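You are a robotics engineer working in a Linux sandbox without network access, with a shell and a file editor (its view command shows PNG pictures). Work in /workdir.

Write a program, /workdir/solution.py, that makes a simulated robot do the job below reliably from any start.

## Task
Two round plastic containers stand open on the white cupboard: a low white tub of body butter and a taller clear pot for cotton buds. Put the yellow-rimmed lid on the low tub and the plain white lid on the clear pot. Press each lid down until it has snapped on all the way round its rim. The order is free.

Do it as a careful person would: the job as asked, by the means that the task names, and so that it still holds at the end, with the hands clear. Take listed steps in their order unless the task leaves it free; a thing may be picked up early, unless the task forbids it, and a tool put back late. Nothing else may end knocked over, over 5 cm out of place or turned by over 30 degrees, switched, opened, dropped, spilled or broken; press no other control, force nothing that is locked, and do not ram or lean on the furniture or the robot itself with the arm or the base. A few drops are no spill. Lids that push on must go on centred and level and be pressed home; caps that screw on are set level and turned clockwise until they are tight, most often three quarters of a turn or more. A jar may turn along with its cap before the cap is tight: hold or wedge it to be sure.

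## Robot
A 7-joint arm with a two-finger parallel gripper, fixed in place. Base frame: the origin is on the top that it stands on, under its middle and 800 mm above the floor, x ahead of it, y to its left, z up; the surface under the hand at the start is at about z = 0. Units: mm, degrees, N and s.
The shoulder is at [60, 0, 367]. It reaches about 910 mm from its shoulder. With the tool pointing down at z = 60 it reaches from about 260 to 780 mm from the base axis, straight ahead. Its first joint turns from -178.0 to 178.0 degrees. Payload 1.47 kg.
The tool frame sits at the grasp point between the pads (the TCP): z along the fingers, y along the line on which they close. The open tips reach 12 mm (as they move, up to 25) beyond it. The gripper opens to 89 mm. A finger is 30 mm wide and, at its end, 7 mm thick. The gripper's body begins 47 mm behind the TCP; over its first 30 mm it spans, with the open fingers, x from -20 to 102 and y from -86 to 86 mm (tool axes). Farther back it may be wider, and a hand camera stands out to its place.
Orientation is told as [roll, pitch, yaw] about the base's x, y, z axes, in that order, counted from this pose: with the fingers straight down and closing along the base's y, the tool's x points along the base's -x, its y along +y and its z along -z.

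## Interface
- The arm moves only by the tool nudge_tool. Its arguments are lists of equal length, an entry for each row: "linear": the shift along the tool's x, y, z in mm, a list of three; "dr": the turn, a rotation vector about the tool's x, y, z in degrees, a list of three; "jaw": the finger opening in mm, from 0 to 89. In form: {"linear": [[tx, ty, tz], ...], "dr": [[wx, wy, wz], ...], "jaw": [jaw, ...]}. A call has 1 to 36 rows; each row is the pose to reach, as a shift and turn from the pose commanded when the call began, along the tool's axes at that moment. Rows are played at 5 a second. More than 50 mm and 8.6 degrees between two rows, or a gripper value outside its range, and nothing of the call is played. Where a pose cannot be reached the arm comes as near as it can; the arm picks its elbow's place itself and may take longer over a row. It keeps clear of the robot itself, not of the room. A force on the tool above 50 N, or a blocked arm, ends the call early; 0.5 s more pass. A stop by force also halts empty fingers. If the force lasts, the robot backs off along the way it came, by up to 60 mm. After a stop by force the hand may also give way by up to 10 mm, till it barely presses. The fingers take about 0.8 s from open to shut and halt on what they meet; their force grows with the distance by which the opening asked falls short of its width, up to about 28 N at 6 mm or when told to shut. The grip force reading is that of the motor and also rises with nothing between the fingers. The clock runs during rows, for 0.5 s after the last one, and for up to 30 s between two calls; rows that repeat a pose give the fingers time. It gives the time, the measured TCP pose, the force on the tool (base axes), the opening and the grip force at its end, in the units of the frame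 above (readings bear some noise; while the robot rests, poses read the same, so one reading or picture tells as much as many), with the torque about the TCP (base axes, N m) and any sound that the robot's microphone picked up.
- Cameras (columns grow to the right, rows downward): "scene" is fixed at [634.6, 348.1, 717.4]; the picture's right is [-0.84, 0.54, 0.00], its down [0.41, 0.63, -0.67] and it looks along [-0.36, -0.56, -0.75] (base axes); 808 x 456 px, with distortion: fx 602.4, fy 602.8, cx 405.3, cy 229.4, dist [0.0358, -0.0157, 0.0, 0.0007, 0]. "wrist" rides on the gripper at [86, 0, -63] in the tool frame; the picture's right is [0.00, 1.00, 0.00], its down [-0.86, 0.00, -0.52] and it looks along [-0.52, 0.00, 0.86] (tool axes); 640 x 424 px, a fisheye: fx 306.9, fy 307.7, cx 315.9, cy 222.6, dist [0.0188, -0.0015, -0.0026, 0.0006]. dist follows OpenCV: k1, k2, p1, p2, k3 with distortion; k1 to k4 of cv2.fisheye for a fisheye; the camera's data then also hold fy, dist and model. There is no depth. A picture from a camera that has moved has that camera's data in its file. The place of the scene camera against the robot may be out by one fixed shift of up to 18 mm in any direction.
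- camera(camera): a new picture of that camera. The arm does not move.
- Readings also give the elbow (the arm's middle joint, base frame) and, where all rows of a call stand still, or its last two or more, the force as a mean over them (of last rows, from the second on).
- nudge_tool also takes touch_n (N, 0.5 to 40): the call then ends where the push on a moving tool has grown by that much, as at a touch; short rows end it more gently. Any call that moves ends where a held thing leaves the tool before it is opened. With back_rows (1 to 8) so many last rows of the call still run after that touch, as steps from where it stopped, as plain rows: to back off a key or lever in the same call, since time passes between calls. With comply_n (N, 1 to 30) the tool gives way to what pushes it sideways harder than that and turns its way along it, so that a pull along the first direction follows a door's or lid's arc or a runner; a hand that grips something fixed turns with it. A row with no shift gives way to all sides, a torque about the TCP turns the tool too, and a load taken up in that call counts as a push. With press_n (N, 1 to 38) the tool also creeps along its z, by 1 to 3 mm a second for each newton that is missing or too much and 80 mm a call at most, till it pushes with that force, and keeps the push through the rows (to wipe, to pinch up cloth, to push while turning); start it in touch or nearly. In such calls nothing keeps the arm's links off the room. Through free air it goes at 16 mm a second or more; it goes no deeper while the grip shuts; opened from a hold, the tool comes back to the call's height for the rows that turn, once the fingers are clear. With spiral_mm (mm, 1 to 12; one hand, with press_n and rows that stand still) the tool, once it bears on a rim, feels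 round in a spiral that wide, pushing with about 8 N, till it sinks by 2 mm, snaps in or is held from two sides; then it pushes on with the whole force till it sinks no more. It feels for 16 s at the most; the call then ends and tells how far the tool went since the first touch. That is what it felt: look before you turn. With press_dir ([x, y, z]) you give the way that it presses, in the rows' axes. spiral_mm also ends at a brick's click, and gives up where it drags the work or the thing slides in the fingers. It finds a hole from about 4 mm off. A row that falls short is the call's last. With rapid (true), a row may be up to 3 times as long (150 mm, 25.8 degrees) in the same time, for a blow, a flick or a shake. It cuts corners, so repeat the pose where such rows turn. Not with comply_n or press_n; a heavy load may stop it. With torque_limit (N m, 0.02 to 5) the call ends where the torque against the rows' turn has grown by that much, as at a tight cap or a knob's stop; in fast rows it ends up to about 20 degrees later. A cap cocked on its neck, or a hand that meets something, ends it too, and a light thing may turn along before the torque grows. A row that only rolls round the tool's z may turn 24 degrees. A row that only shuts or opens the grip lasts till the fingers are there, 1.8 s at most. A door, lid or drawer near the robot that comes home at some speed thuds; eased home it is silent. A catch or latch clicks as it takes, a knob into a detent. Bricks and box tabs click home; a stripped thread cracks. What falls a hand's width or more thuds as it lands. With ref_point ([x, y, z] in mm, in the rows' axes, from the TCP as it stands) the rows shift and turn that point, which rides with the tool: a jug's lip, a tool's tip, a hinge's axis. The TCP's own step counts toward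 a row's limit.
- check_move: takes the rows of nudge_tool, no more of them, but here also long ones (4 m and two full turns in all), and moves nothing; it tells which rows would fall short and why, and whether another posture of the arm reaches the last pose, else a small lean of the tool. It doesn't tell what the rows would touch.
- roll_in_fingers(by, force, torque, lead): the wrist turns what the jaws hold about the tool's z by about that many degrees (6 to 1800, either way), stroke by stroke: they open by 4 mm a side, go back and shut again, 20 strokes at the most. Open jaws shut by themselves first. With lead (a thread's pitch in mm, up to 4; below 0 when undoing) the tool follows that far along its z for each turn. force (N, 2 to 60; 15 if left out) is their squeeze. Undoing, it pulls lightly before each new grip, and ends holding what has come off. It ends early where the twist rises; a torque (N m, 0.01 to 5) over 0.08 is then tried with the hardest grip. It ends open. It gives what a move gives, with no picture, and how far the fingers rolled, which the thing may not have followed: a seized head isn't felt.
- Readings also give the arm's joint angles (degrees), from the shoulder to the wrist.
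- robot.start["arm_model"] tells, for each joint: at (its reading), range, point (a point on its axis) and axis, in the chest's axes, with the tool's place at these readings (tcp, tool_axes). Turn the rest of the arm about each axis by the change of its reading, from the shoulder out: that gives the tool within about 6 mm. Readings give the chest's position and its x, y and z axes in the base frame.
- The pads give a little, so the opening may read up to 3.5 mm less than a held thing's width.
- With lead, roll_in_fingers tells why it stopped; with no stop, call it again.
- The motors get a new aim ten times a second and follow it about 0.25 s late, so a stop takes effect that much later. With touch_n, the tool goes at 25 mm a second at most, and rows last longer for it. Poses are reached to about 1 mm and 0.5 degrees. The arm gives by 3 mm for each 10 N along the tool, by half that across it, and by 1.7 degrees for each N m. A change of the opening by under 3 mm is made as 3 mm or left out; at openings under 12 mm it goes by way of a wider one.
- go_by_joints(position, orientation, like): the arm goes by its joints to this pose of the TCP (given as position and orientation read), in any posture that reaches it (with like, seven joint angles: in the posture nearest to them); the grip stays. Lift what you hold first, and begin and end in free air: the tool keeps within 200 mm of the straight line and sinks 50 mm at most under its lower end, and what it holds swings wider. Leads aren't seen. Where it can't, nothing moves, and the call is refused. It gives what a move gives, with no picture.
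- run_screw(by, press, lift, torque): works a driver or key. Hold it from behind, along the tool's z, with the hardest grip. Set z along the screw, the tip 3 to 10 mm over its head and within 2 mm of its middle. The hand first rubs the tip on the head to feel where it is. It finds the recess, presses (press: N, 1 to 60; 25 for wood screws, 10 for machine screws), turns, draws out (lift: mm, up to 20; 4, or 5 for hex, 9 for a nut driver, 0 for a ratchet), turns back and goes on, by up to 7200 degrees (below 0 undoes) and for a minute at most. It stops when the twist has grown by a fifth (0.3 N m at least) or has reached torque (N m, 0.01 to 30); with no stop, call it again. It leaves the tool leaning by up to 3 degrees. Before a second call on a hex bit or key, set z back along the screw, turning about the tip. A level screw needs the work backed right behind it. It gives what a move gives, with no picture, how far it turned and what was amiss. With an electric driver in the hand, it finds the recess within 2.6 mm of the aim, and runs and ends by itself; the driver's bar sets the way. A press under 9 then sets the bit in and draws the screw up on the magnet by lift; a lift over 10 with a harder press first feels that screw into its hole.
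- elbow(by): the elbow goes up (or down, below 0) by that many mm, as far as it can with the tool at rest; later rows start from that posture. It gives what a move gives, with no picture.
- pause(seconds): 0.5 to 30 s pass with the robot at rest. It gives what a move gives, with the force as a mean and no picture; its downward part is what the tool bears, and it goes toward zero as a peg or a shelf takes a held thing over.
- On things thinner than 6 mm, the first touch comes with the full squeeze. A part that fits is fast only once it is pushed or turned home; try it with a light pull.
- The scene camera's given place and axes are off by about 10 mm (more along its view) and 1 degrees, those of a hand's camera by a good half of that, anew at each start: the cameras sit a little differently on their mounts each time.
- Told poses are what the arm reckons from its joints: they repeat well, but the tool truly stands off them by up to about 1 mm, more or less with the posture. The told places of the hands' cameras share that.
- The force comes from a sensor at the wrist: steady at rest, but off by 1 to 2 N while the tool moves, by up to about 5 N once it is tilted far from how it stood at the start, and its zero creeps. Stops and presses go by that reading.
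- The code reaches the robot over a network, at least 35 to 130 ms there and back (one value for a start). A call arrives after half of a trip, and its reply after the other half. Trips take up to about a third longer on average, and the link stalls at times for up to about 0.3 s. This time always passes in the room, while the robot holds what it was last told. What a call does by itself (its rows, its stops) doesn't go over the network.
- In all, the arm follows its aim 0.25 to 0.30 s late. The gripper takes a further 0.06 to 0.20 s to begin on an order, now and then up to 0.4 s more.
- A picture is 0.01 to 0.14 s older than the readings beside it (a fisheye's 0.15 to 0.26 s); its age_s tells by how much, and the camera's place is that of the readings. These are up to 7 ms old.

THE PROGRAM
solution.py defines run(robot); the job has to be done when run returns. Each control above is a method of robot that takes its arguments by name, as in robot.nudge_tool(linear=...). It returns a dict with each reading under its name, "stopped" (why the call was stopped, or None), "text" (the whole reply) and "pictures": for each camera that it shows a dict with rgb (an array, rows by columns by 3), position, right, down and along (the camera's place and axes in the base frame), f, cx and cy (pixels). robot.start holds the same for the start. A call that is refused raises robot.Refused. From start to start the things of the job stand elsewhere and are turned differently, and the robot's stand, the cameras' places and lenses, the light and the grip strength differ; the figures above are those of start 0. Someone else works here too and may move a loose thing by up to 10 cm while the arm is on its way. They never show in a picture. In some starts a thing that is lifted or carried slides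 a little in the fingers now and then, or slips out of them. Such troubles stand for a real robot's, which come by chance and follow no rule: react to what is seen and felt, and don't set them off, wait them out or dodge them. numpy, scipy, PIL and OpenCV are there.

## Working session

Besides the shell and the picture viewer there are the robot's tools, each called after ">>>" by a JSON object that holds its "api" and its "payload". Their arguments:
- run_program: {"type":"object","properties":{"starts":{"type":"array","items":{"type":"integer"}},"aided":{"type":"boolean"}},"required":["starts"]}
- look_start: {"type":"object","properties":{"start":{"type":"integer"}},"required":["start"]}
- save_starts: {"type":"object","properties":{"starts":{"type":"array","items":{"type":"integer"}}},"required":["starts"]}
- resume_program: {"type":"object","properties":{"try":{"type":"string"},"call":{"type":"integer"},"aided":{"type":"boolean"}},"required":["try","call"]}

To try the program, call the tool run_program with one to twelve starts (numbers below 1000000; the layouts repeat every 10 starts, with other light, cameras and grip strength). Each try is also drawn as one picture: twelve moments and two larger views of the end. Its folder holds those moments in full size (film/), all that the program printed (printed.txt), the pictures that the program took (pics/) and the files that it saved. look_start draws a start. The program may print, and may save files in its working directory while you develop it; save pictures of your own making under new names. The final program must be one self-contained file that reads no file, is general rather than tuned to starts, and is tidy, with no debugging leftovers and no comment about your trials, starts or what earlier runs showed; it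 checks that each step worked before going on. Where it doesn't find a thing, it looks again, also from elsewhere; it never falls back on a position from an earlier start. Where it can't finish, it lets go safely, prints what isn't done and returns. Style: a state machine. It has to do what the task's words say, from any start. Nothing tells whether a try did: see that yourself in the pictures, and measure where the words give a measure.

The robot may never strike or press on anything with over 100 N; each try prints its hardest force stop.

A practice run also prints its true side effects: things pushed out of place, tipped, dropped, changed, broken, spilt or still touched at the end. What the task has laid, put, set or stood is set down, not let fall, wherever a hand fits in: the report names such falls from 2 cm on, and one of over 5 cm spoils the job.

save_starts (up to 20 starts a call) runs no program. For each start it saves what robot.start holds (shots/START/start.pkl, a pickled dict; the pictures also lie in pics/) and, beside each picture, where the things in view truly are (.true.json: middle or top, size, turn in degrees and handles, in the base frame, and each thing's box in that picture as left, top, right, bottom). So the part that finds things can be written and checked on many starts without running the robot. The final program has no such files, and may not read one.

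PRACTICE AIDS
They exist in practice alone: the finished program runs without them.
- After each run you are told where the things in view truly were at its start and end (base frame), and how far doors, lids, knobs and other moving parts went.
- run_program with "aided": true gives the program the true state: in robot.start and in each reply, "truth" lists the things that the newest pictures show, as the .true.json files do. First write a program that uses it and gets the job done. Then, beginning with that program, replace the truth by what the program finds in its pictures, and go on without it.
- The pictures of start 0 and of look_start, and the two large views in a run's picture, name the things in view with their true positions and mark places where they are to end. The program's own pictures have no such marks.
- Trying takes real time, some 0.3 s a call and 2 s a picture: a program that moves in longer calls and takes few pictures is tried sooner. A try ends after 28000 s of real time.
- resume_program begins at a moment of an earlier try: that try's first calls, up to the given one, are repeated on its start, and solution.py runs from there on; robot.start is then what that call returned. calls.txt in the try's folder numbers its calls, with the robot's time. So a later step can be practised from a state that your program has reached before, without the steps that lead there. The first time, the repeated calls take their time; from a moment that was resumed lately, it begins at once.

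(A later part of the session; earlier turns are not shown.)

View /workdir/dev/scene_a.png

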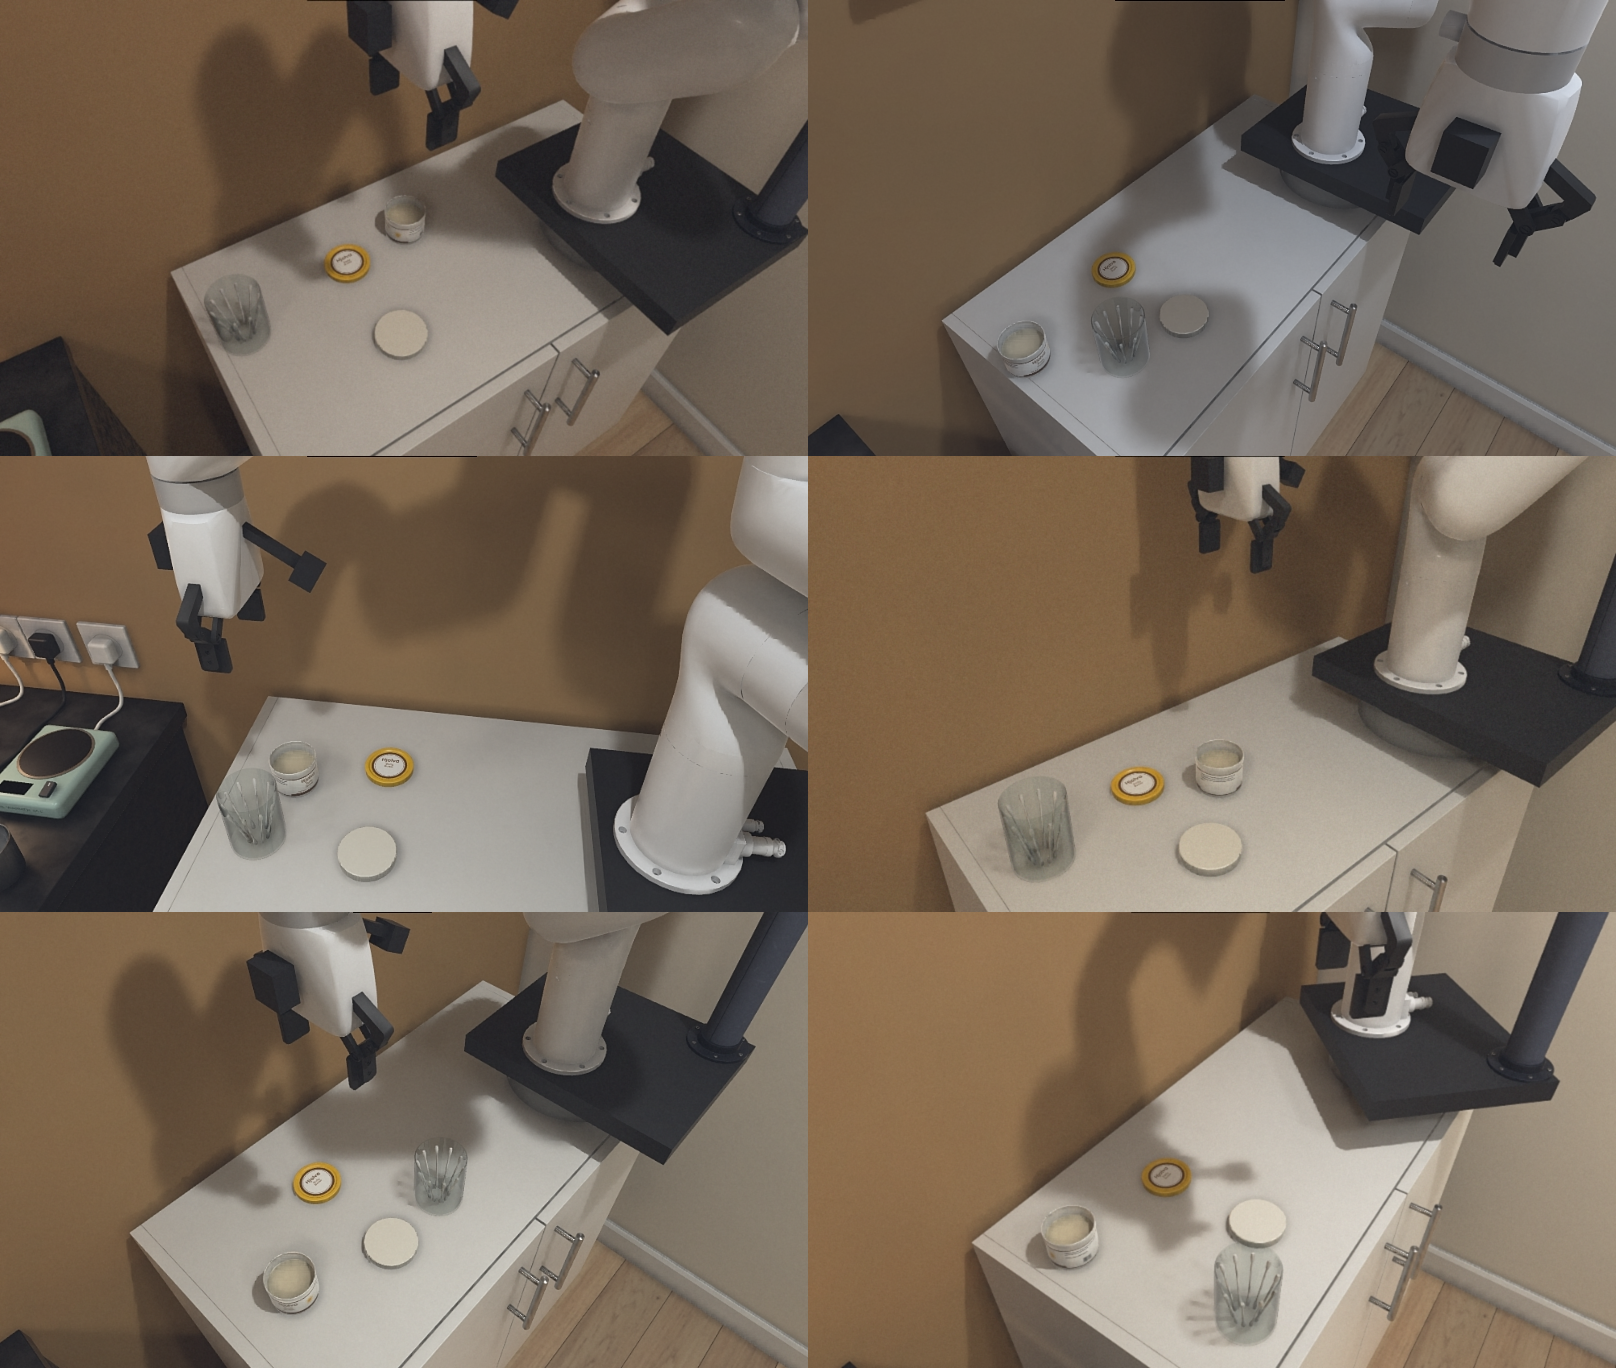

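View /workdir/dev/scene_b.png

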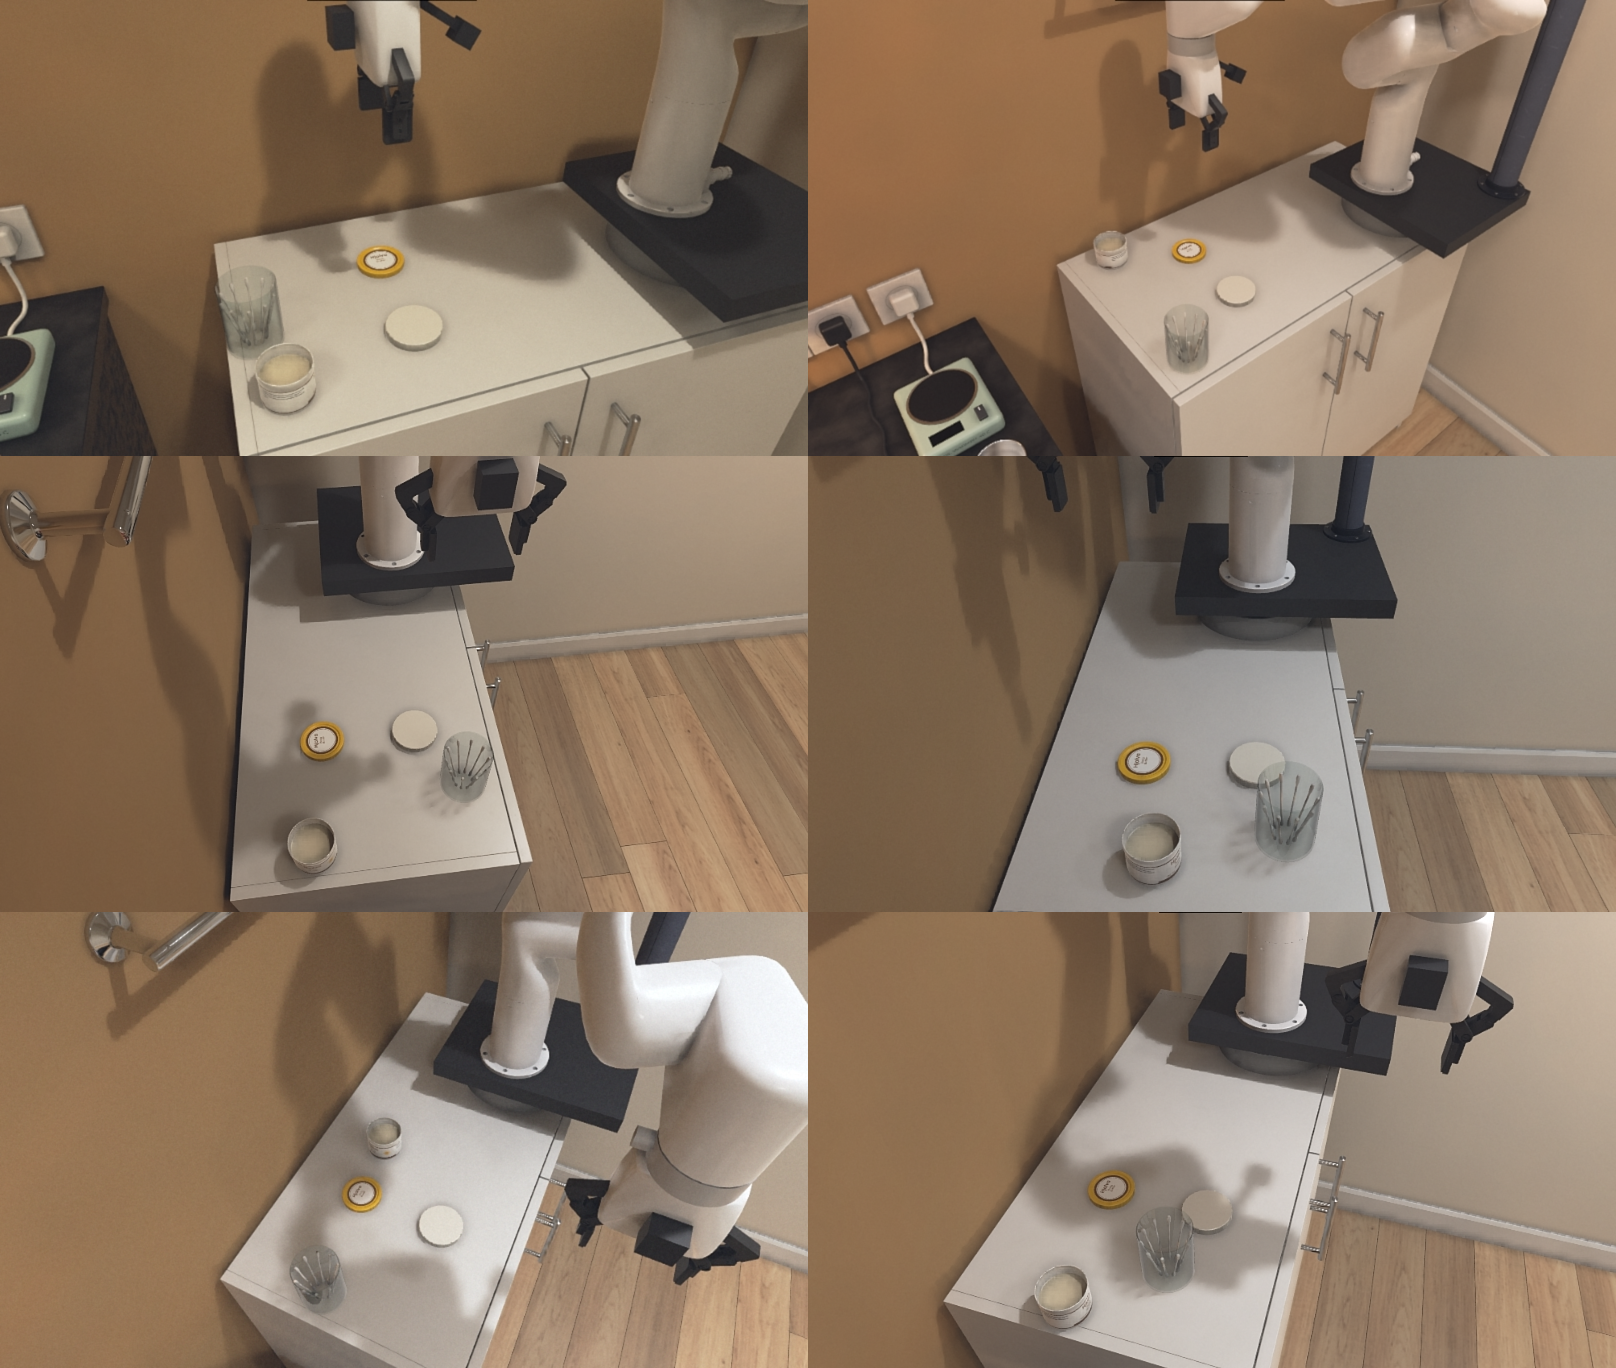

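View /workdir/dev/wrist_a.png

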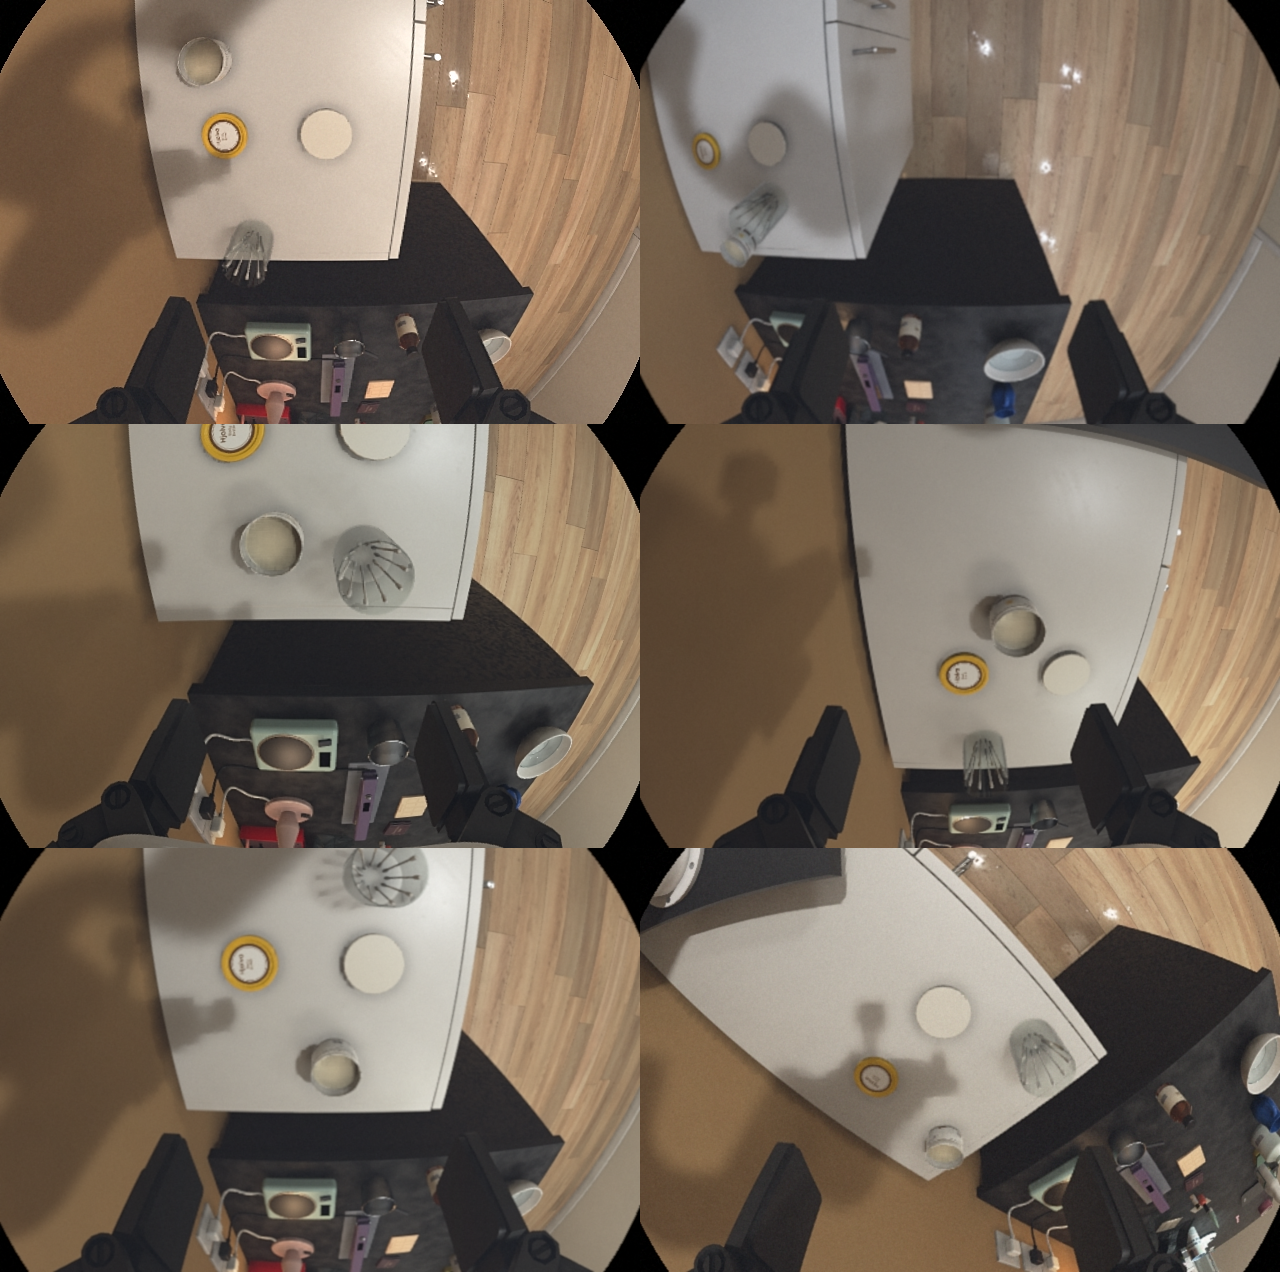

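View /workdir/dev/wrist_b.png

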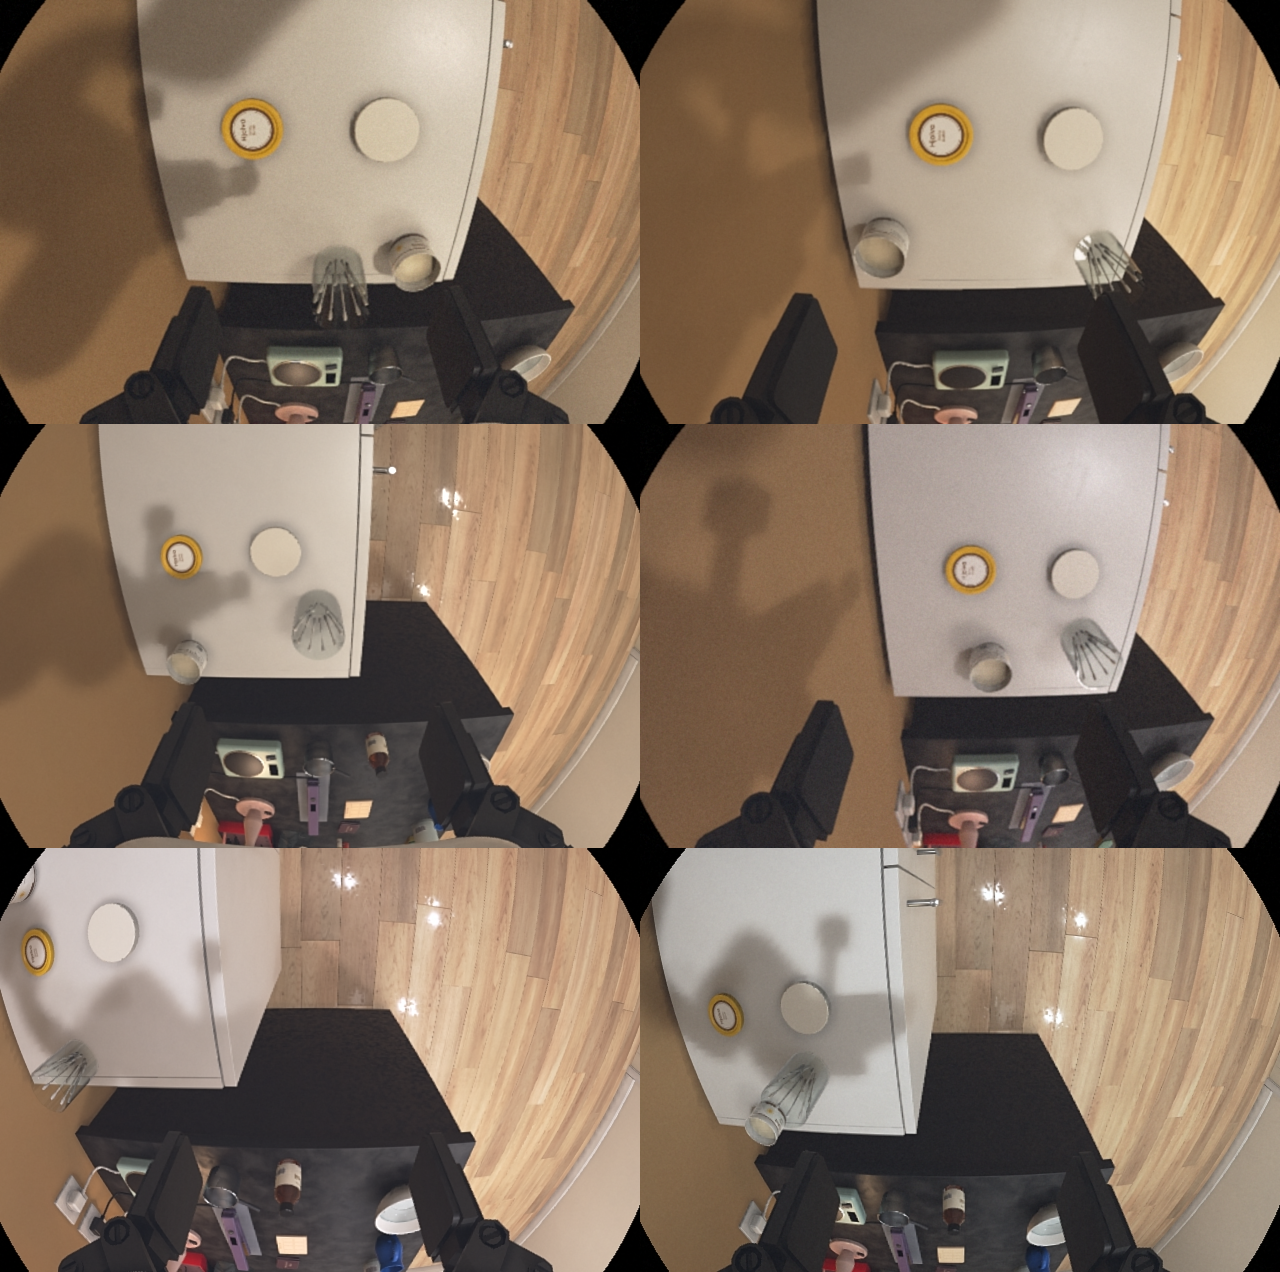

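```bash
cd /workdir; cat > dev/base.py <<'E'
import pickle, math
import numpy as np
from scipy.spatial.transform import Rotation as Rot

R0 = np.diag([-1.0, 1.0, -1.0])
def rot_of(rpy): return Rot.from_euler('xyz', rpy, degrees=True).as_matrix() @ R0
def down(yaw): return rot_of([0, 0, yaw])

class Arm:
    def __init__(s, robot):
        s.robot = robot; s.last = robot.start; s.jaw = 89.0; s.log = []; s.truth = {}
        s.note(robot.start)
    def note(s, r):
        for t in r.get('truth', []) or []:
            if isinstance(t, dict) and t.get('name') != 'cotton bud': s.truth[t['name']] = t
    @property
    def p(s): return np.array(s.last['position'], float)
    @property
    def R(s): return rot_of(s.last['orientation'])
    def call(s, tag='', **kw):
        r = s.robot.nudge_tool(**kw); s.last = r; s.note(r)
        print(tag, '|', 't', r['time'], r['position'], r['orientation'], 'F', r['wrist_force'], 'T', r['ft_torque'], 'w', r['width'], r['grasp_force'], 'stop', r['stopped'], {k: v for k, v in r.items() if k not in ('time','position','orientation','wrist_force','ft_torque','width','grasp_force','stopped','text','pictures','truth','joint angles','elbow','chest position','chest axes')}, list(r.get('pictures', {})))
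        return r
    def move(s, p, R=None, jaw=None, step=35.0, hold=0, tag='move', **kw):
        if jaw is not None: s.jaw = float(jaw)
        R = s.R if R is None else R
        d = s.R.T @ (np.array(p, float) - s.p)
        w = Rot.from_matrix(s.R.T @ R).as_rotvec(degrees=True)
        n = max(1, math.ceil(np.linalg.norm(d) / step), math.ceil(np.linalg.norm(w) / 8.0))
        f = [(i + 1) / n for i in range(n)] + [1.0] * hold
        return s.call(tag, linear=[(d * a).tolist() for a in f], dr=[(w * a).tolist() for a in f], jaw=[s.jaw] * len(f), **kw)
    def grip(s, jaw, n=1, tag='grip'):
        s.jaw = float(jaw)
        return s.call(tag, linear=[[0, 0, 0]] * n, dr=[[0, 0, 0]] * n, jaw=[s.jaw] * n)
    def pic(s, cam='wrist', tag=''):
        r = s.robot.camera(camera=cam); s.note(r)
        s.log.append(dict(tag=tag, cam=cam, pic=r['pictures'][cam], position=s.last['position'], orientation=s.last['orientation'], width=s.last['width'], truth=r.get('truth')))
        return r
    def save(s): pickle.dump(s.log, open('log.pkl', 'wb'))
E
cat > dev/e1.py <<'E'
def run(robot):
    a = Arm(robot)
    print(type(robot.start.get('truth')), a.truth)
    r = a.move([480, 40, 150], down(0), hold=2)
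    print(r['text'])
    r = a.pic(); print(r['text'], r.keys())
    a.move([500, 40, 50], down(0), hold=2)
    for w in (89, 82, 74, 60, 30, 0):
        a.move([500, 40, 35], down(0), jaw=w, hold=6)
        r = a.move([500, 40, 0], down(0), step=3, touch_n=3, tag=f'touch {w}')
    print(r['text'])
    a.move([500, 40, 120], down(0), jaw=89)
    L = np.array(a.truth['lid']['centre']); J = np.array(a.truth['body butter jar']['centre'])
    a.move([L[0], L[1], 120], down(0), hold=2); a.pic()
    a.move([L[0], L[1], 50], down(0), hold=2); a.pic()
    a.move([L[0], L[1], 20], down(0), hold=2, step=10); a.pic()
    a.grip(60); a.grip(60, 3); a.pic(); a.pic('scene')
    a.move([L[0], L[1], 160], down(0), hold=2); a.pic()
    a.move([J[0], J[1], 160], down(0), hold=2); a.pic()
    a.move([J[0], J[1], 110], down(0), hold=2); a.pic()
    a.move([J[0], J[1], 80], down(0), hold=2); a.pic()
    r = a.move([J[0], J[1], 50], down(0), step=1.5, touch_n=3, tag='touch jar'); print(r['text']); a.pic()
    for f in (5, 10, 15, 20, 25, 30, 35):
        r = a.call(f'press {f}', linear=[[0,0,0]]*6, dr=[[0,0,0]]*6, jaw=[60]*6, press_n=f); print(r['text'])
    a.pic(); a.pic('scene')
    a.grip(89)
    a.move([J[0], J[1], 130], down(0), hold=2); a.pic(); a.pic('scene')
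    print(a.truth)
    a.save()
E
cat dev/base.py dev/e1.py > solution.py
```

```text
(no output)
```

>>> {"api": "run_program", "payload": {"starts": [0], "aided": true}}

```text
start 0: the program ran to its end; ended at 67 s after 49 calls; force stops 0; side effects: none; picture: runs/002_start0/film.png
truly, at the start (base frame, mm): body butter jar middle [288.0, -161.0, 25.0], turned 89.0 degrees; cotton bud pot middle [579.0, -121.0, 46.0], turned -78.0 degrees; cotton bud pot cap middle [400.0, 0.0, 6.0], turned -180.0 degrees; cotton bud middle [562.0, -106.0, 40.0], turned -132.0 degrees; cotton bud middle [556.0, -119.0, 40.0], turned -96.0 degrees; lid middle [400.0, -150.0, 5.0], turned -180.0 degrees; cotton bud middle [574.0, -99.0, 40.0], turned -168.0 degrees; cotton bud middle [559.0, -133.0, 40.0], turned -60.0 degrees; cotton bud middle [588.0, -100.0, 40.0], turned 156.0 degrees; cotton bud middle [570.0, -142.0, 40.0], turned -24.0 degrees; cotton bud middle [599.0, -109.0, 40.0], turned 120.0 degrees; cotton bud middle [584.0, -143.0, 40.0], turned 12.0 degrees; cotton bud middle [602.0, -123.0, 40.0], turned 84.0 degrees; cotton bud middle [596.0, -136.0, 40.0], turned 48.0 degrees
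truly, at the end (base frame, mm): body butter jar middle [290.0, -162.0, 25.0], turned 89.0 degrees; cotton bud pot middle [579.0, -121.0, 46.0], turned -78.0 degrees; lid middle [290.0, -162.0, 48.0], turned -180.0 degrees; cotton bud pot cap middle [400.0, 0.0, 6.0], turned -180.0 degrees; cotton bud middle [556.0, -119.0, 40.0], turned -96.0 degrees; cotton bud middle [559.0, -133.0, 40.0], turned -60.0 degrees; cotton bud middle [562.0, -106.0, 40.0], turned -132.0 degrees; cotton bud middle [570.0, -142.0, 40.0], turned -24.0 degrees; cotton bud middle [574.0, -99.0, 40.0], turned -168.0 degrees; cotton bud middle [584.0, -143.0, 40.0], turned 12.0 degrees; cotton bud middle [588.0, -100.0, 40.0], turned 156.0 degrees; cotton bud middle [596.0, -136.0, 40.0], turned 48.0 degrees; cotton bud middle [599.0, -109.0, 40.0], turned 120.0 degrees; cotton bud middle [602.0, -123.0, 40.0], turned 84.0 degrees
truly, parts that move: oil warmer switch turns from -12 (shut) to 12 (open) degrees: -12 at the start, -12 to -12 on the way, -12 at the end
157.1, -68.1, 640.1]
joints allow a turn about the tool's z of: [80.0, -360.0]
chest position: [-0.3, -0.0, 367.0]
chest axes: [[1.0, 0.0, 0.0002], [0.0, 1.0, -0.0001], [-0.0002, 0.0001, 1.0]]
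press 35 | t 62.9 [290.9, -163.0, 41.0] [-0.4, -0.5, -0.1] F [-1.1, 1.6, 23.2] T [0.01, 0.04, -0.01] w 71.6 28.0 stop None {'mean force': [-0.97, 1.39, 22.44], "joints allow a turn about the tool's z of": [90.0, -360.0]} []
time: 62.9
position: [290.9, -163.0, 41.0]
orientation: [-0.4, -0.5, -0.1]
wrist_force: [-1.1, 1.6, 23.2]
mean force: [-0.97, 1.39, 22.44]
ft_torque: [0.01, 0.04, -0.01]
width: 71.6
grasp_force: 28.0
joint angles: [-34.7, 17.1, -0.2, 164.5, 0.7, -2.3, 144.4]
elbow: [172.1, -78.0, 632.0]
joints allow a turn about the tool's z of: [90.0, -360.0]
chest position: [-0.3, -0.0, 367.0]
chest axes: [[1.0, 0.0, 0.0002], [0.0, 1.0, -0.0001], [-0.0002, 0.0001, 1.0]]
grip | t 64.8 [290.7, -162.9, 41.1] [-0.4, -0.5, -0.1] F [0.1, 0.1, 0.3] T [-0.01, 0.02, 0.0] w 88.4 0.1 stop None {'mean force': [-0.11, 0.15, 0.61], "joints allow a turn about the tool's z of": [80.0, -360.0]} []
move | t 66.4 [286.4, -159.8, 120.7] [0.2, 0.7, 0.4] F [-0.3, -0.2, 0.2] T [0.04, -0.05, 0.0] w 88.4 0.2 stop None {'mean force': [-0.48, 0.25, 0.51], "joints allow a turn about the tool's z of": [30.0, -360.0]} []
{'body butter jar': {'name': 'body butter jar', 'centre': [290.0, -162.0, 25.0], 'size': [64.0, 64.0, 49.0], 'yaw': 89.0, 'tilt': 0, 'foot_top_z': [0.0, 49.0]}, 'cotton bud pot': {'name': 'cotton bud pot', 'centre': [579.0, -121.0, 46.0], 'size': [71.0, 71.0, 91.0], 'yaw': -78.0, 'tilt': 0, 'foot_top_z': [0.0, 91.0]}, 'cotton bud pot cap': {'name': 'cotton bud pot cap', 'centre': [400.0, 0.0, 6.0], 'size': [74.0, 74.0, 12.0], 'yaw': -180.0, 'tilt': 0, 'foot_top_z': [0.0, 12.0]}, 'lid': {'name': 'lid', 'centre': [290.0, -162.0, 48.0], 'size': [72.0, 72.0, 10.0], 'yaw': -180.0, 'tilt': 0, 'foot_top_z': [44.0, 53.0]}, 'hair oil bottle cap': {'name': 'hair oil bottle cap', 'centre':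 [850.0, 200.0, 52.0], 'size': [26.0, 26.0, 17.0], 'yaw': -180.0, 'tilt': 0, 'foot_top_z': [43.0, 60.0]}, 'hair oil bottle': {'name': 'hair oil bottle', 'centre': [850.0, 200.0, 4.0], 'size': [46.0, 46.0, 108.0], 'yaw': -180.0, 'tilt': 0, 'foot_top_z': [-50.0, 58.0]}, 'oil warmer switch': {'name': 'oil warmer switch', 'centre': [874.0, -48.0, -10.0], 'handles': [[874.0, -47.0, -7.0]], 'moves': 'turns', 'axis': [1.0, 0.0, 0.0], 'pivot': [874.0, -48.0, -11.0], 'now': -12.0, 'shut_open': [-12.0, 12.0]}}
```

```bash
cd /workdir; ls runs/002_start0 runs/002_start0/*/; grep -E '\|' runs/002_start0/printed.txt | sed 's/"joints allow.*//' | cut -c1-260; grep -vE '\|' runs/002_start0/printed.txt | head -60 | cut -c1-300
```

```text
runs/002_start0:
calls.txt
film
film.png
log.pkl
pics
printed.txt
solution.py

runs/002_start0/film/:
00_0s.png
01_6s.png
02_19s.png
03_25s.png
04_32s.png
05_38s.png
06_44s.png
07_50s.png
08_56s.png
09_61s.png
10_67s.png
11_67s.png

runs/002_start0/pics/:
000_scene.json
000_scene.png
000_wrist.json
000_wrist.png
002_wrist.json
002_wrist.png
023_wrist.json
023_wrist.png
025_wrist.json
025_wrist.png
027_wrist.json
027_wrist.png
031_wrist.json
031_wrist.png
032_scene.json
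032_scene.png
034_wrist.json
034_wrist.png
036_wrist.json
036_wrist.png
039_wrist.json
039_wrist.png
041_wrist.json
041_wrist.png
044_wrist.json
044_wrist.png
054_wrist.json
054_wrist.png
055_scene.json
055_scene.png
058_wrist.json
058_wrist.png
059_scene.json
059_scene.png
move | t 2.6 [480.0, 40.5, 150.1] [0.0, 0.0, 0.2] F [-0.1, 0.1, 0.6] T [-0.02, -0.02, 0.01] w 88.8 0.1 stop None {'mean force': [0.47, 0.14, -0.17], 
move | t 4.3 [499.2, 39.6, 49.6] [0.0, 0.2, -0.3] F [-0.2, 0.0, 0.3] T [0.0, -0.02, 0.0] w 88.8 0.1 stop None {'mean force': [0.54, 0.15, -0.31], 
move | t 6.3 [500.4, 39.8, 35.6] [-0.2, -0.3, 0.2] F [0.2, 0.1, 0.3] T [-0.02, 0.03, 0.01] w 88.8 0.2 stop None {'mean force': [0.22, -0.01, 0.11], 
touch 89 | t 8.8 [500.4, 40.3, 12.2] [0.0, 0.1, 0.2] F [-0.7, 0.5, 1.2] T [-0.04, -0.03, 0.01] w 88.8 0.3 stop stopped in row 10: the force on the tool changed by as much as was asked; the commanded pose now lies on the row's line, as far along as the tool got
move | t 10.8 [500.1, 39.3, 35.2] [0.0, 0.1, -0.3] F [-0.3, 0.0, -0.5] T [0.0, -0.05, 0.0] w 81.9 0.0 stop None {'mean force': [-0.26, 0.06, -0.1], 
touch 82 | t 13.2 [500.8, 40.6, 15.3] [0.0, 0.1, -0.3] F [-1.0, 0.0, 1.1] T [0.01, -0.07, 0.01] w 81.9 0.1 stop stopped in row 9: the force on the tool changed by as much as was asked; the commanded pose now lies on the row's line, as far along as the tool got
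move | t 15.2 [498.7, 39.2, 34.5] [0.5, -0.1, 0.4] F [0.0, 0.4, 0.0] T [-0.05, 0.0, -0.01] w 73.9 0.0 stop None {'mean force': [-0.2, 0.09, 0.05], 
touch 74 | t 17.4 [499.8, 39.3, 17.6] [0.0, 0.0, 0.1] F [0.0, -0.2, 0.7] T [0.07, 0.05, 0.01] w 73.9 0.3 stop stopped in row 8: the force on the tool changed by as much as was asked; the commanded pose now lies on the row's line, as far along as the tool got {
move | t 19.4 [499.7, 40.6, 35.0] [-0.1, 0.0, 0.1] F [0.1, 0.1, 0.2] T [-0.02, 0.01, 0.0] w 60.1 0.0 stop None {'mean force': [0.11, 0.06, 0.13], 
touch 60 | t 21.4 [500.6, 40.4, 21.3] [0.0, 0.0, 0.1] F [-0.1, 0.0, 0.9] T [-0.02, 0.03, 0.02] w 60.1 0.0 stop stopped in row 7: the force on the tool changed by as much as was asked; the commanded pose now lies on the row's line, as far along as the tool got 
move | t 23.4 [499.7, 39.7, 35.0] [0.0, -0.1, -0.3] F [0.1, -0.3, 0.0] T [0.04, 0.01, 0.0] w 30.0 0.1 stop None {'mean force': [-0.02, -0.22, 0.05], 
touch 30 | t 25.1 [499.5, 39.7, 25.0] [0.0, 0.0, -0.3] F [0.4, 0.1, 0.9] T [0.01, 0.09, 0.01] w 30.0 0.0 stop stopped in row 5: the force on the tool changed by as much as was asked; the commanded pose now lies on the row's line, as far along as the tool got {
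move | t 27.1 [499.7, 40.4, 34.4] [0.0, 0.0, 0.2] F [-0.1, -0.2, -0.1] T [0.02, -0.01, 0.0] w 0.0 22.0 stop None {'mean force': [0.01, 0.01, 0.15], 
touch 0 | t 28.8 [500.5, 39.9, 24.4] [0.0, 0.0, 0.2] F [-0.3, -0.2, 0.5] T [0.04, -0.01, 0.0] w 0.0 21.8 stop stopped in row 6: the force on the tool changed by as much as was asked; the commanded pose now lies on the row's line, as far along as the tool got {
move | t 30.0 [498.3, 40.1, 120.2] [0.1, -0.2, -0.1] F [0.6, 0.0, -0.1] T [0.01, 0.08, -0.01] w 88.8 0.1 stop None {
move | t 32.4 [401.0, -149.8, 120.5] [-0.2, 0.1, -0.1] F [0.5, -0.1, 0.4] T [0.02, 0.07, 0.0] w 88.8 0.1 stop None {'mean force': [0.04, -0.32, 0.12], 
move | t 34.1 [399.7, -150.1, 49.7] [-0.2, 0.1, 0.0] F [-0.5, 0.0, 0.0] T [0.0, -0.07, 0.0] w 88.8 0.1 stop None {'mean force': [0.0, -0.08, -0.3], 
move | t 35.8 [399.6, -149.9, 20.4] [0.3, -0.2, -0.1] F [0.0, 0.0, 0.3] T [-0.01, 0.0, 0.0] w 88.8 0.0 stop None {'mean force': [0.04, -0.04, 0.08], 
grip | t 37.1 [399.6, -149.9, 20.6] [0.3, -0.2, -0.1] F [0.1, -0.1, 0.8] T [0.01, 0.02, 0.0] w 72.0 27.8 stop None {'mean force': [0.09, 0.05, 0.41], 
grip | t 38.3 [399.6, -149.9, 20.6] [0.3, -0.2, -0.1] F [0.2, 0.1, 0.5] T [-0.02, 0.02, 0.0] w 72.0 28.2 stop None {'mean force': [0.11, -0.03, 0.66], 
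move | t 40.3 [400.6, -149.6, 159.7] [0.0, 0.2, 0.0] F [0.2, -0.2, 0.1] T [0.03, 0.04, 0.0] w 72.0 27.6 stop None {'mean force': [-0.31, 0.02, 0.49], 
move | t 42.5 [289.0, -161.1, 159.6] [-0.1, 0.0, 0.0] F [0.1, 0.2, -0.1] T [-0.03, 0.01, 0.0] w 72.0 28.1 stop None {'mean force': [-0.21, 0.26, 0.05], 
move | t 44.5 [287.4, -161.7, 109.8] [-0.1, -0.1, 0.0] F [0.0, 0.1, 0.0] T [-0.01, 0.0, 0.0] w 72.0 28.3 stop None {'mean force': [0.41, -0.33, -0.27], 
move | t 47.0 [287.8, -160.5, 79.7] [0.3, -0.3, 0.1] F [-0.1, 0.1, 0.2] T [-0.01, -0.03, 0.0] w 72.0 27.9 stop None {'mean force': [0.17, -0.14, -0.03], 
touch jar | t 50.2 [289.1, -160.7, 65.4] [-0.1, 0.0, 0.1] F [0.2, 0.3, 1.2] T [0.0, -0.01, 0.0] w 72.0 27.4 stop stopped in row 13: the force on the tool changed by as much as was asked; the commanded pose now lies on the row's line, as far along as the tool g
press 5 | t 52.1 [288.6, -161.1, 65.1] [-0.1, -0.1, 0.0] F [-0.6, 0.2, 6.0] T [0.13, -0.03, 0.01] w 72.0 27.8 stop None {'mean force': [-0.28, -0.09, 4.91], 
press 10 | t 53.9 [289.0, -161.3, 64.2] [0.1, -0.1, 0.0] F [-1.6, 0.8, 12.0] T [0.21, 0.0, 0.04] w 72.0 27.9 stop None {'mean force': [-0.83, 0.36, 8.64], 
press 15 | t 55.7 [289.1, -161.3, 64.2] [0.1, -0.1, 0.0] F [-1.8, 1.0, 15.1] T [0.28, 0.06, 0.03] w 72.0 28.2 stop None {'mean force': [-1.92, 1.0, 14.59], 
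press 20 | t 57.5 [289.3, -161.4, 64.1] [0.0, -0.2, 0.0] F [-2.9, 2.0, 18.3] T [0.22, 0.04, 0.03] w 72.0 27.7 stop None {'mean force': [-3.15, 2.07, 19.55], 
press 25 | t 59.3 [289.7, -161.6, 63.0] [-0.2, -0.3, 0.0] F [-2.9, 2.0, 23.9] T [0.22, 0.08, 0.02] w 72.0 28.0 stop None {'mean force': [-3.67, 2.48, 23.35], 
press 30 | t 61.1 [290.4, -161.9, 53.6] [-0.2, -0.3, 0.1] F [-0.9, 4.0, 22.0] T [0.14, -0.01, -0.01] w 71.6 28.3 stop None {'mean force': [-2.08, 2.82, 22.55], 
press 35 | t 62.9 [290.9, -163.0, 41.0] [-0.4, -0.5, -0.1] F [-1.1, 1.6, 23.2] T [0.01, 0.04, -0.01] w 71.6 28.0 stop None {'mean force': [-0.97, 1.39, 22.44], 
grip | t 64.8 [290.7, -162.9, 41.1] [-0.4, -0.5, -0.1] F [0.1, 0.1, 0.3] T [-0.01, 0.02, 0.0] w 88.4 0.1 stop None {'mean force': [-0.11, 0.15, 0.61], 
move | t 66.4 [286.4, -159.8, 120.7] [0.2, 0.7, 0.4] F [-0.3, -0.2, 0.2] T [0.04, -0.05, 0.0] w 88.4 0.2 stop None {'mean force': [-0.48, 0.25, 0.51], 
<class 'list'> {'body butter jar': {'name': 'body butter jar', 'centre': [288.0, -161.0, 25.0], 'size': [64.0, 64.0, 49.0], 'yaw': 89.0, 'tilt': 0, 'foot_top_z': [0.0, 49.0]}, 'cotton bud pot': {'name': 'cotton bud pot', 'centre': [579.0, -121.0, 46.0], 'size': [71.0, 71.0, 91.0], 'yaw': -78.0, 'til
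time: 2.6
position: [480.0, 40.5, 150.1]
orientation: [0.0, 0.0, 0.2]
wrist_force: [-0.1, 0.1, 0.6]
mean force: [0.47, 0.14, -0.17]
ft_torque: [-0.02, -0.02, 0.01]
width: 88.8
grasp_force: 0.1
joint angles: [-95.1, -53.6, 97.7, 133.2, 65.8, 61.0, 140.3]
elbow: [132.9, 234.2, 535.0]
joints allow a turn about the tool's z of: [40.0, -350.0]
chest position: [-0.2, -0.0, 367.0]
chest axes: [[1.0, 0.0, 0.0], [0.0, 1.0, 0.0], [0.0, 0.0, 1.0]]
taken dict_keys(['stopped', 'text', 'taken', 'truth', 'pictures'])
time: 28.8
position: [500.5, 39.9, 24.4]
orientation: [0.0, 0.0, 0.2]
wrist_force: [-0.3, -0.2, 0.5]
ft_torque: [0.04, -0.01, 0.0]
width: 0.0
grasp_force: 21.8
joint angles: [-110.2, -64.8, 118.7, 124.9, 82.8, 53.1, 133.7]
elbow: [198.1, 242.8, 469.0]
joints allow a turn about the tool's z of: [40.0, -350.0]
chest position: [-0.2, -0.0, 367.0]
chest axes: [[1.0, 0.0, 0.0], [0.0, 1.0, 0.0], [0.0, 0.0, 1.0]]
stopped in row 6: the force on the tool changed by as much as was asked; the commanded pose now lies on the row's line, as far along as the tool got
time: 50.2
position: [289.1, -160.7, 65.4]
orientation: [-0.1, 0.0, 0.1]
wrist_force: [0.2, 0.3, 1.2]
ft_torque: [0.0, -0.01, 0.0]
width: 72.0
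grasp_force: 27.4
joint angles: [-34.6, 9.3, -0.4, 166.2, -0.1, 4.4, 145.0]
elbow: [142.1, -57.0, 648.0]
joints allow a turn about the tool's z of: [80.0, -360.0]
chest position: [-0.2, -0.0, 367.0]
chest axes: [[1.0, 0.0, 0.0], [0.0, 1.0, 0.0], [0.0, 0.0, 1.0]]
stopped in row 13: the force on the tool changed by as much as was asked; the commanded pose now lies on the row's line, as far along as the tool got
time: 52.1
position: [288.6, -161.1, 65.1]
orientation: [-0.1, -0.1, 0.0]
wrist_force: [-0.6, 0.2, 6.0]
mean force: [-0.28, -0.09, 4.91]
ft_torque: [0.13, -0.03, 0.01]
width: 72.0
grasp_force: 27.8
joint angles: [-35.1, 9.4, -0.1, 166.2, 0.2, 4.3, 144.7]
elbow: [142.1, -57.0, 648.0]
joints allow a turn about the tool's z of: [80.0, -360.0]
chest position: [-0.2, -0.0, 367.0]
chest axes: [[1.0, 0.0, 0.0001], [0.0, 1.0, 0.0], [-0.0001, 0.0, 1.0]]
time: 53.9
position: [289.0, -161.3, 64.2]
orientation: [0.1, -0.1, 0.0]
wrist_force: [-1.6, 0.8, 12.0]
mean force: [-0.83, 0.36, 8.64]
ft_torque: [0.21, 0.0, 0.04]
```

View /workdir/runs/002_start0/film.png

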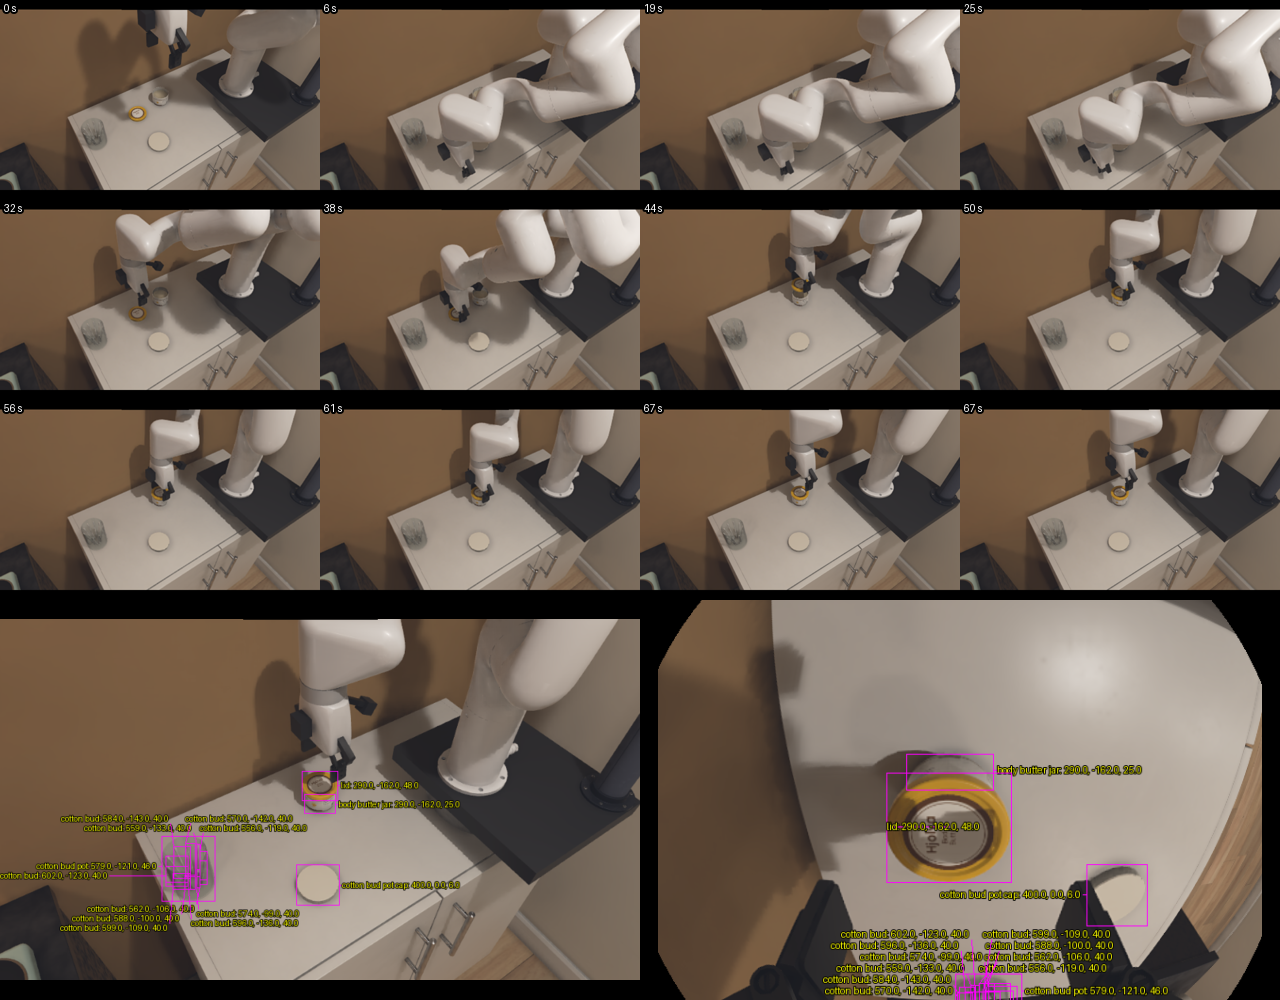

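```bash
cd /workdir; cat > dev/m.py <<'E'
import sys, numpy as np
from PIL import Image, ImageDraw
# usage: m.py out cols files...
out, cols, files = sys.argv[1], int(sys.argv[2]), sys.argv[3:]
ims=[Image.open(f).convert('RGB') for f in files]
w=max(i.width for i in ims); h=max(i.height for i in ims)
rows=(len(ims)+cols-1)//cols
M=Image.new('RGB',(w*cols,h*rows))
for k,(i,f) in enumerate(zip(ims,files)):
    ImageDraw.Draw(i).text((4,4),f[-40:],fill=(0,255,0))
    M.paste(i,((k%cols)*w,(k//cols)*h))
M.save(out)
E
P=runs/002_start0/pics; python3 dev/m.py dev/v.png 3 $P/023_wrist.png $P/025_wrist.png $P/027_wrist.png $P/031_wrist.png $P/036_wrist.png $P/039_wrist.png $P/044_wrist.png $P/054_wrist.png $P/058_wrist.png; grep -i -E "sound|click|snap|thud" runs/002_start0/printed.txt | head; head -30 runs/002_start0/calls.txt | cut -c1-200
```

```text
press 10 | t 53.9 [289.0, -161.3, 64.2] [0.1, -0.1, 0.0] F [-1.6, 0.8, 12.0] T [0.21, 0.0, 0.04] w 72.0 27.9 stop None {'mean force': [-0.83, 0.36, 8.64], "joints allow a turn about the tool's z of": [80.0, -360.0], 'heard': 'snap'} []
heard: snap
1 2.6 s nudge_tool
2 2.7 s camera
3 4.3 s nudge_tool
4 6.3 s nudge_tool
5 8.8 s nudge_tool
6 10.8 s nudge_tool
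7 13.2 s nudge_tool
8 15.2 s nudge_tool
9 17.4 s nudge_tool
10 19.4 s nudge_tool
11 21.4 s nudge_tool
12 23.4 s nudge_tool
13 25.1 s nudge_tool
14 27.1 s nudge_tool
15 28.8 s nudge_tool
16 30.0 s nudge_tool
17 32.4 s nudge_tool
18 32.5 s camera
19 34.1 s nudge_tool
20 34.2 s camera
21 35.8 s nudge_tool
22 35.9 s camera
23 37.1 s nudge_tool
24 38.3 s nudge_tool
25 38.4 s camera
26 38.5 s camera
27 40.3 s nudge_tool
28 40.4 s camera
29 42.5 s nudge_tool
30 42.5 s camera
```

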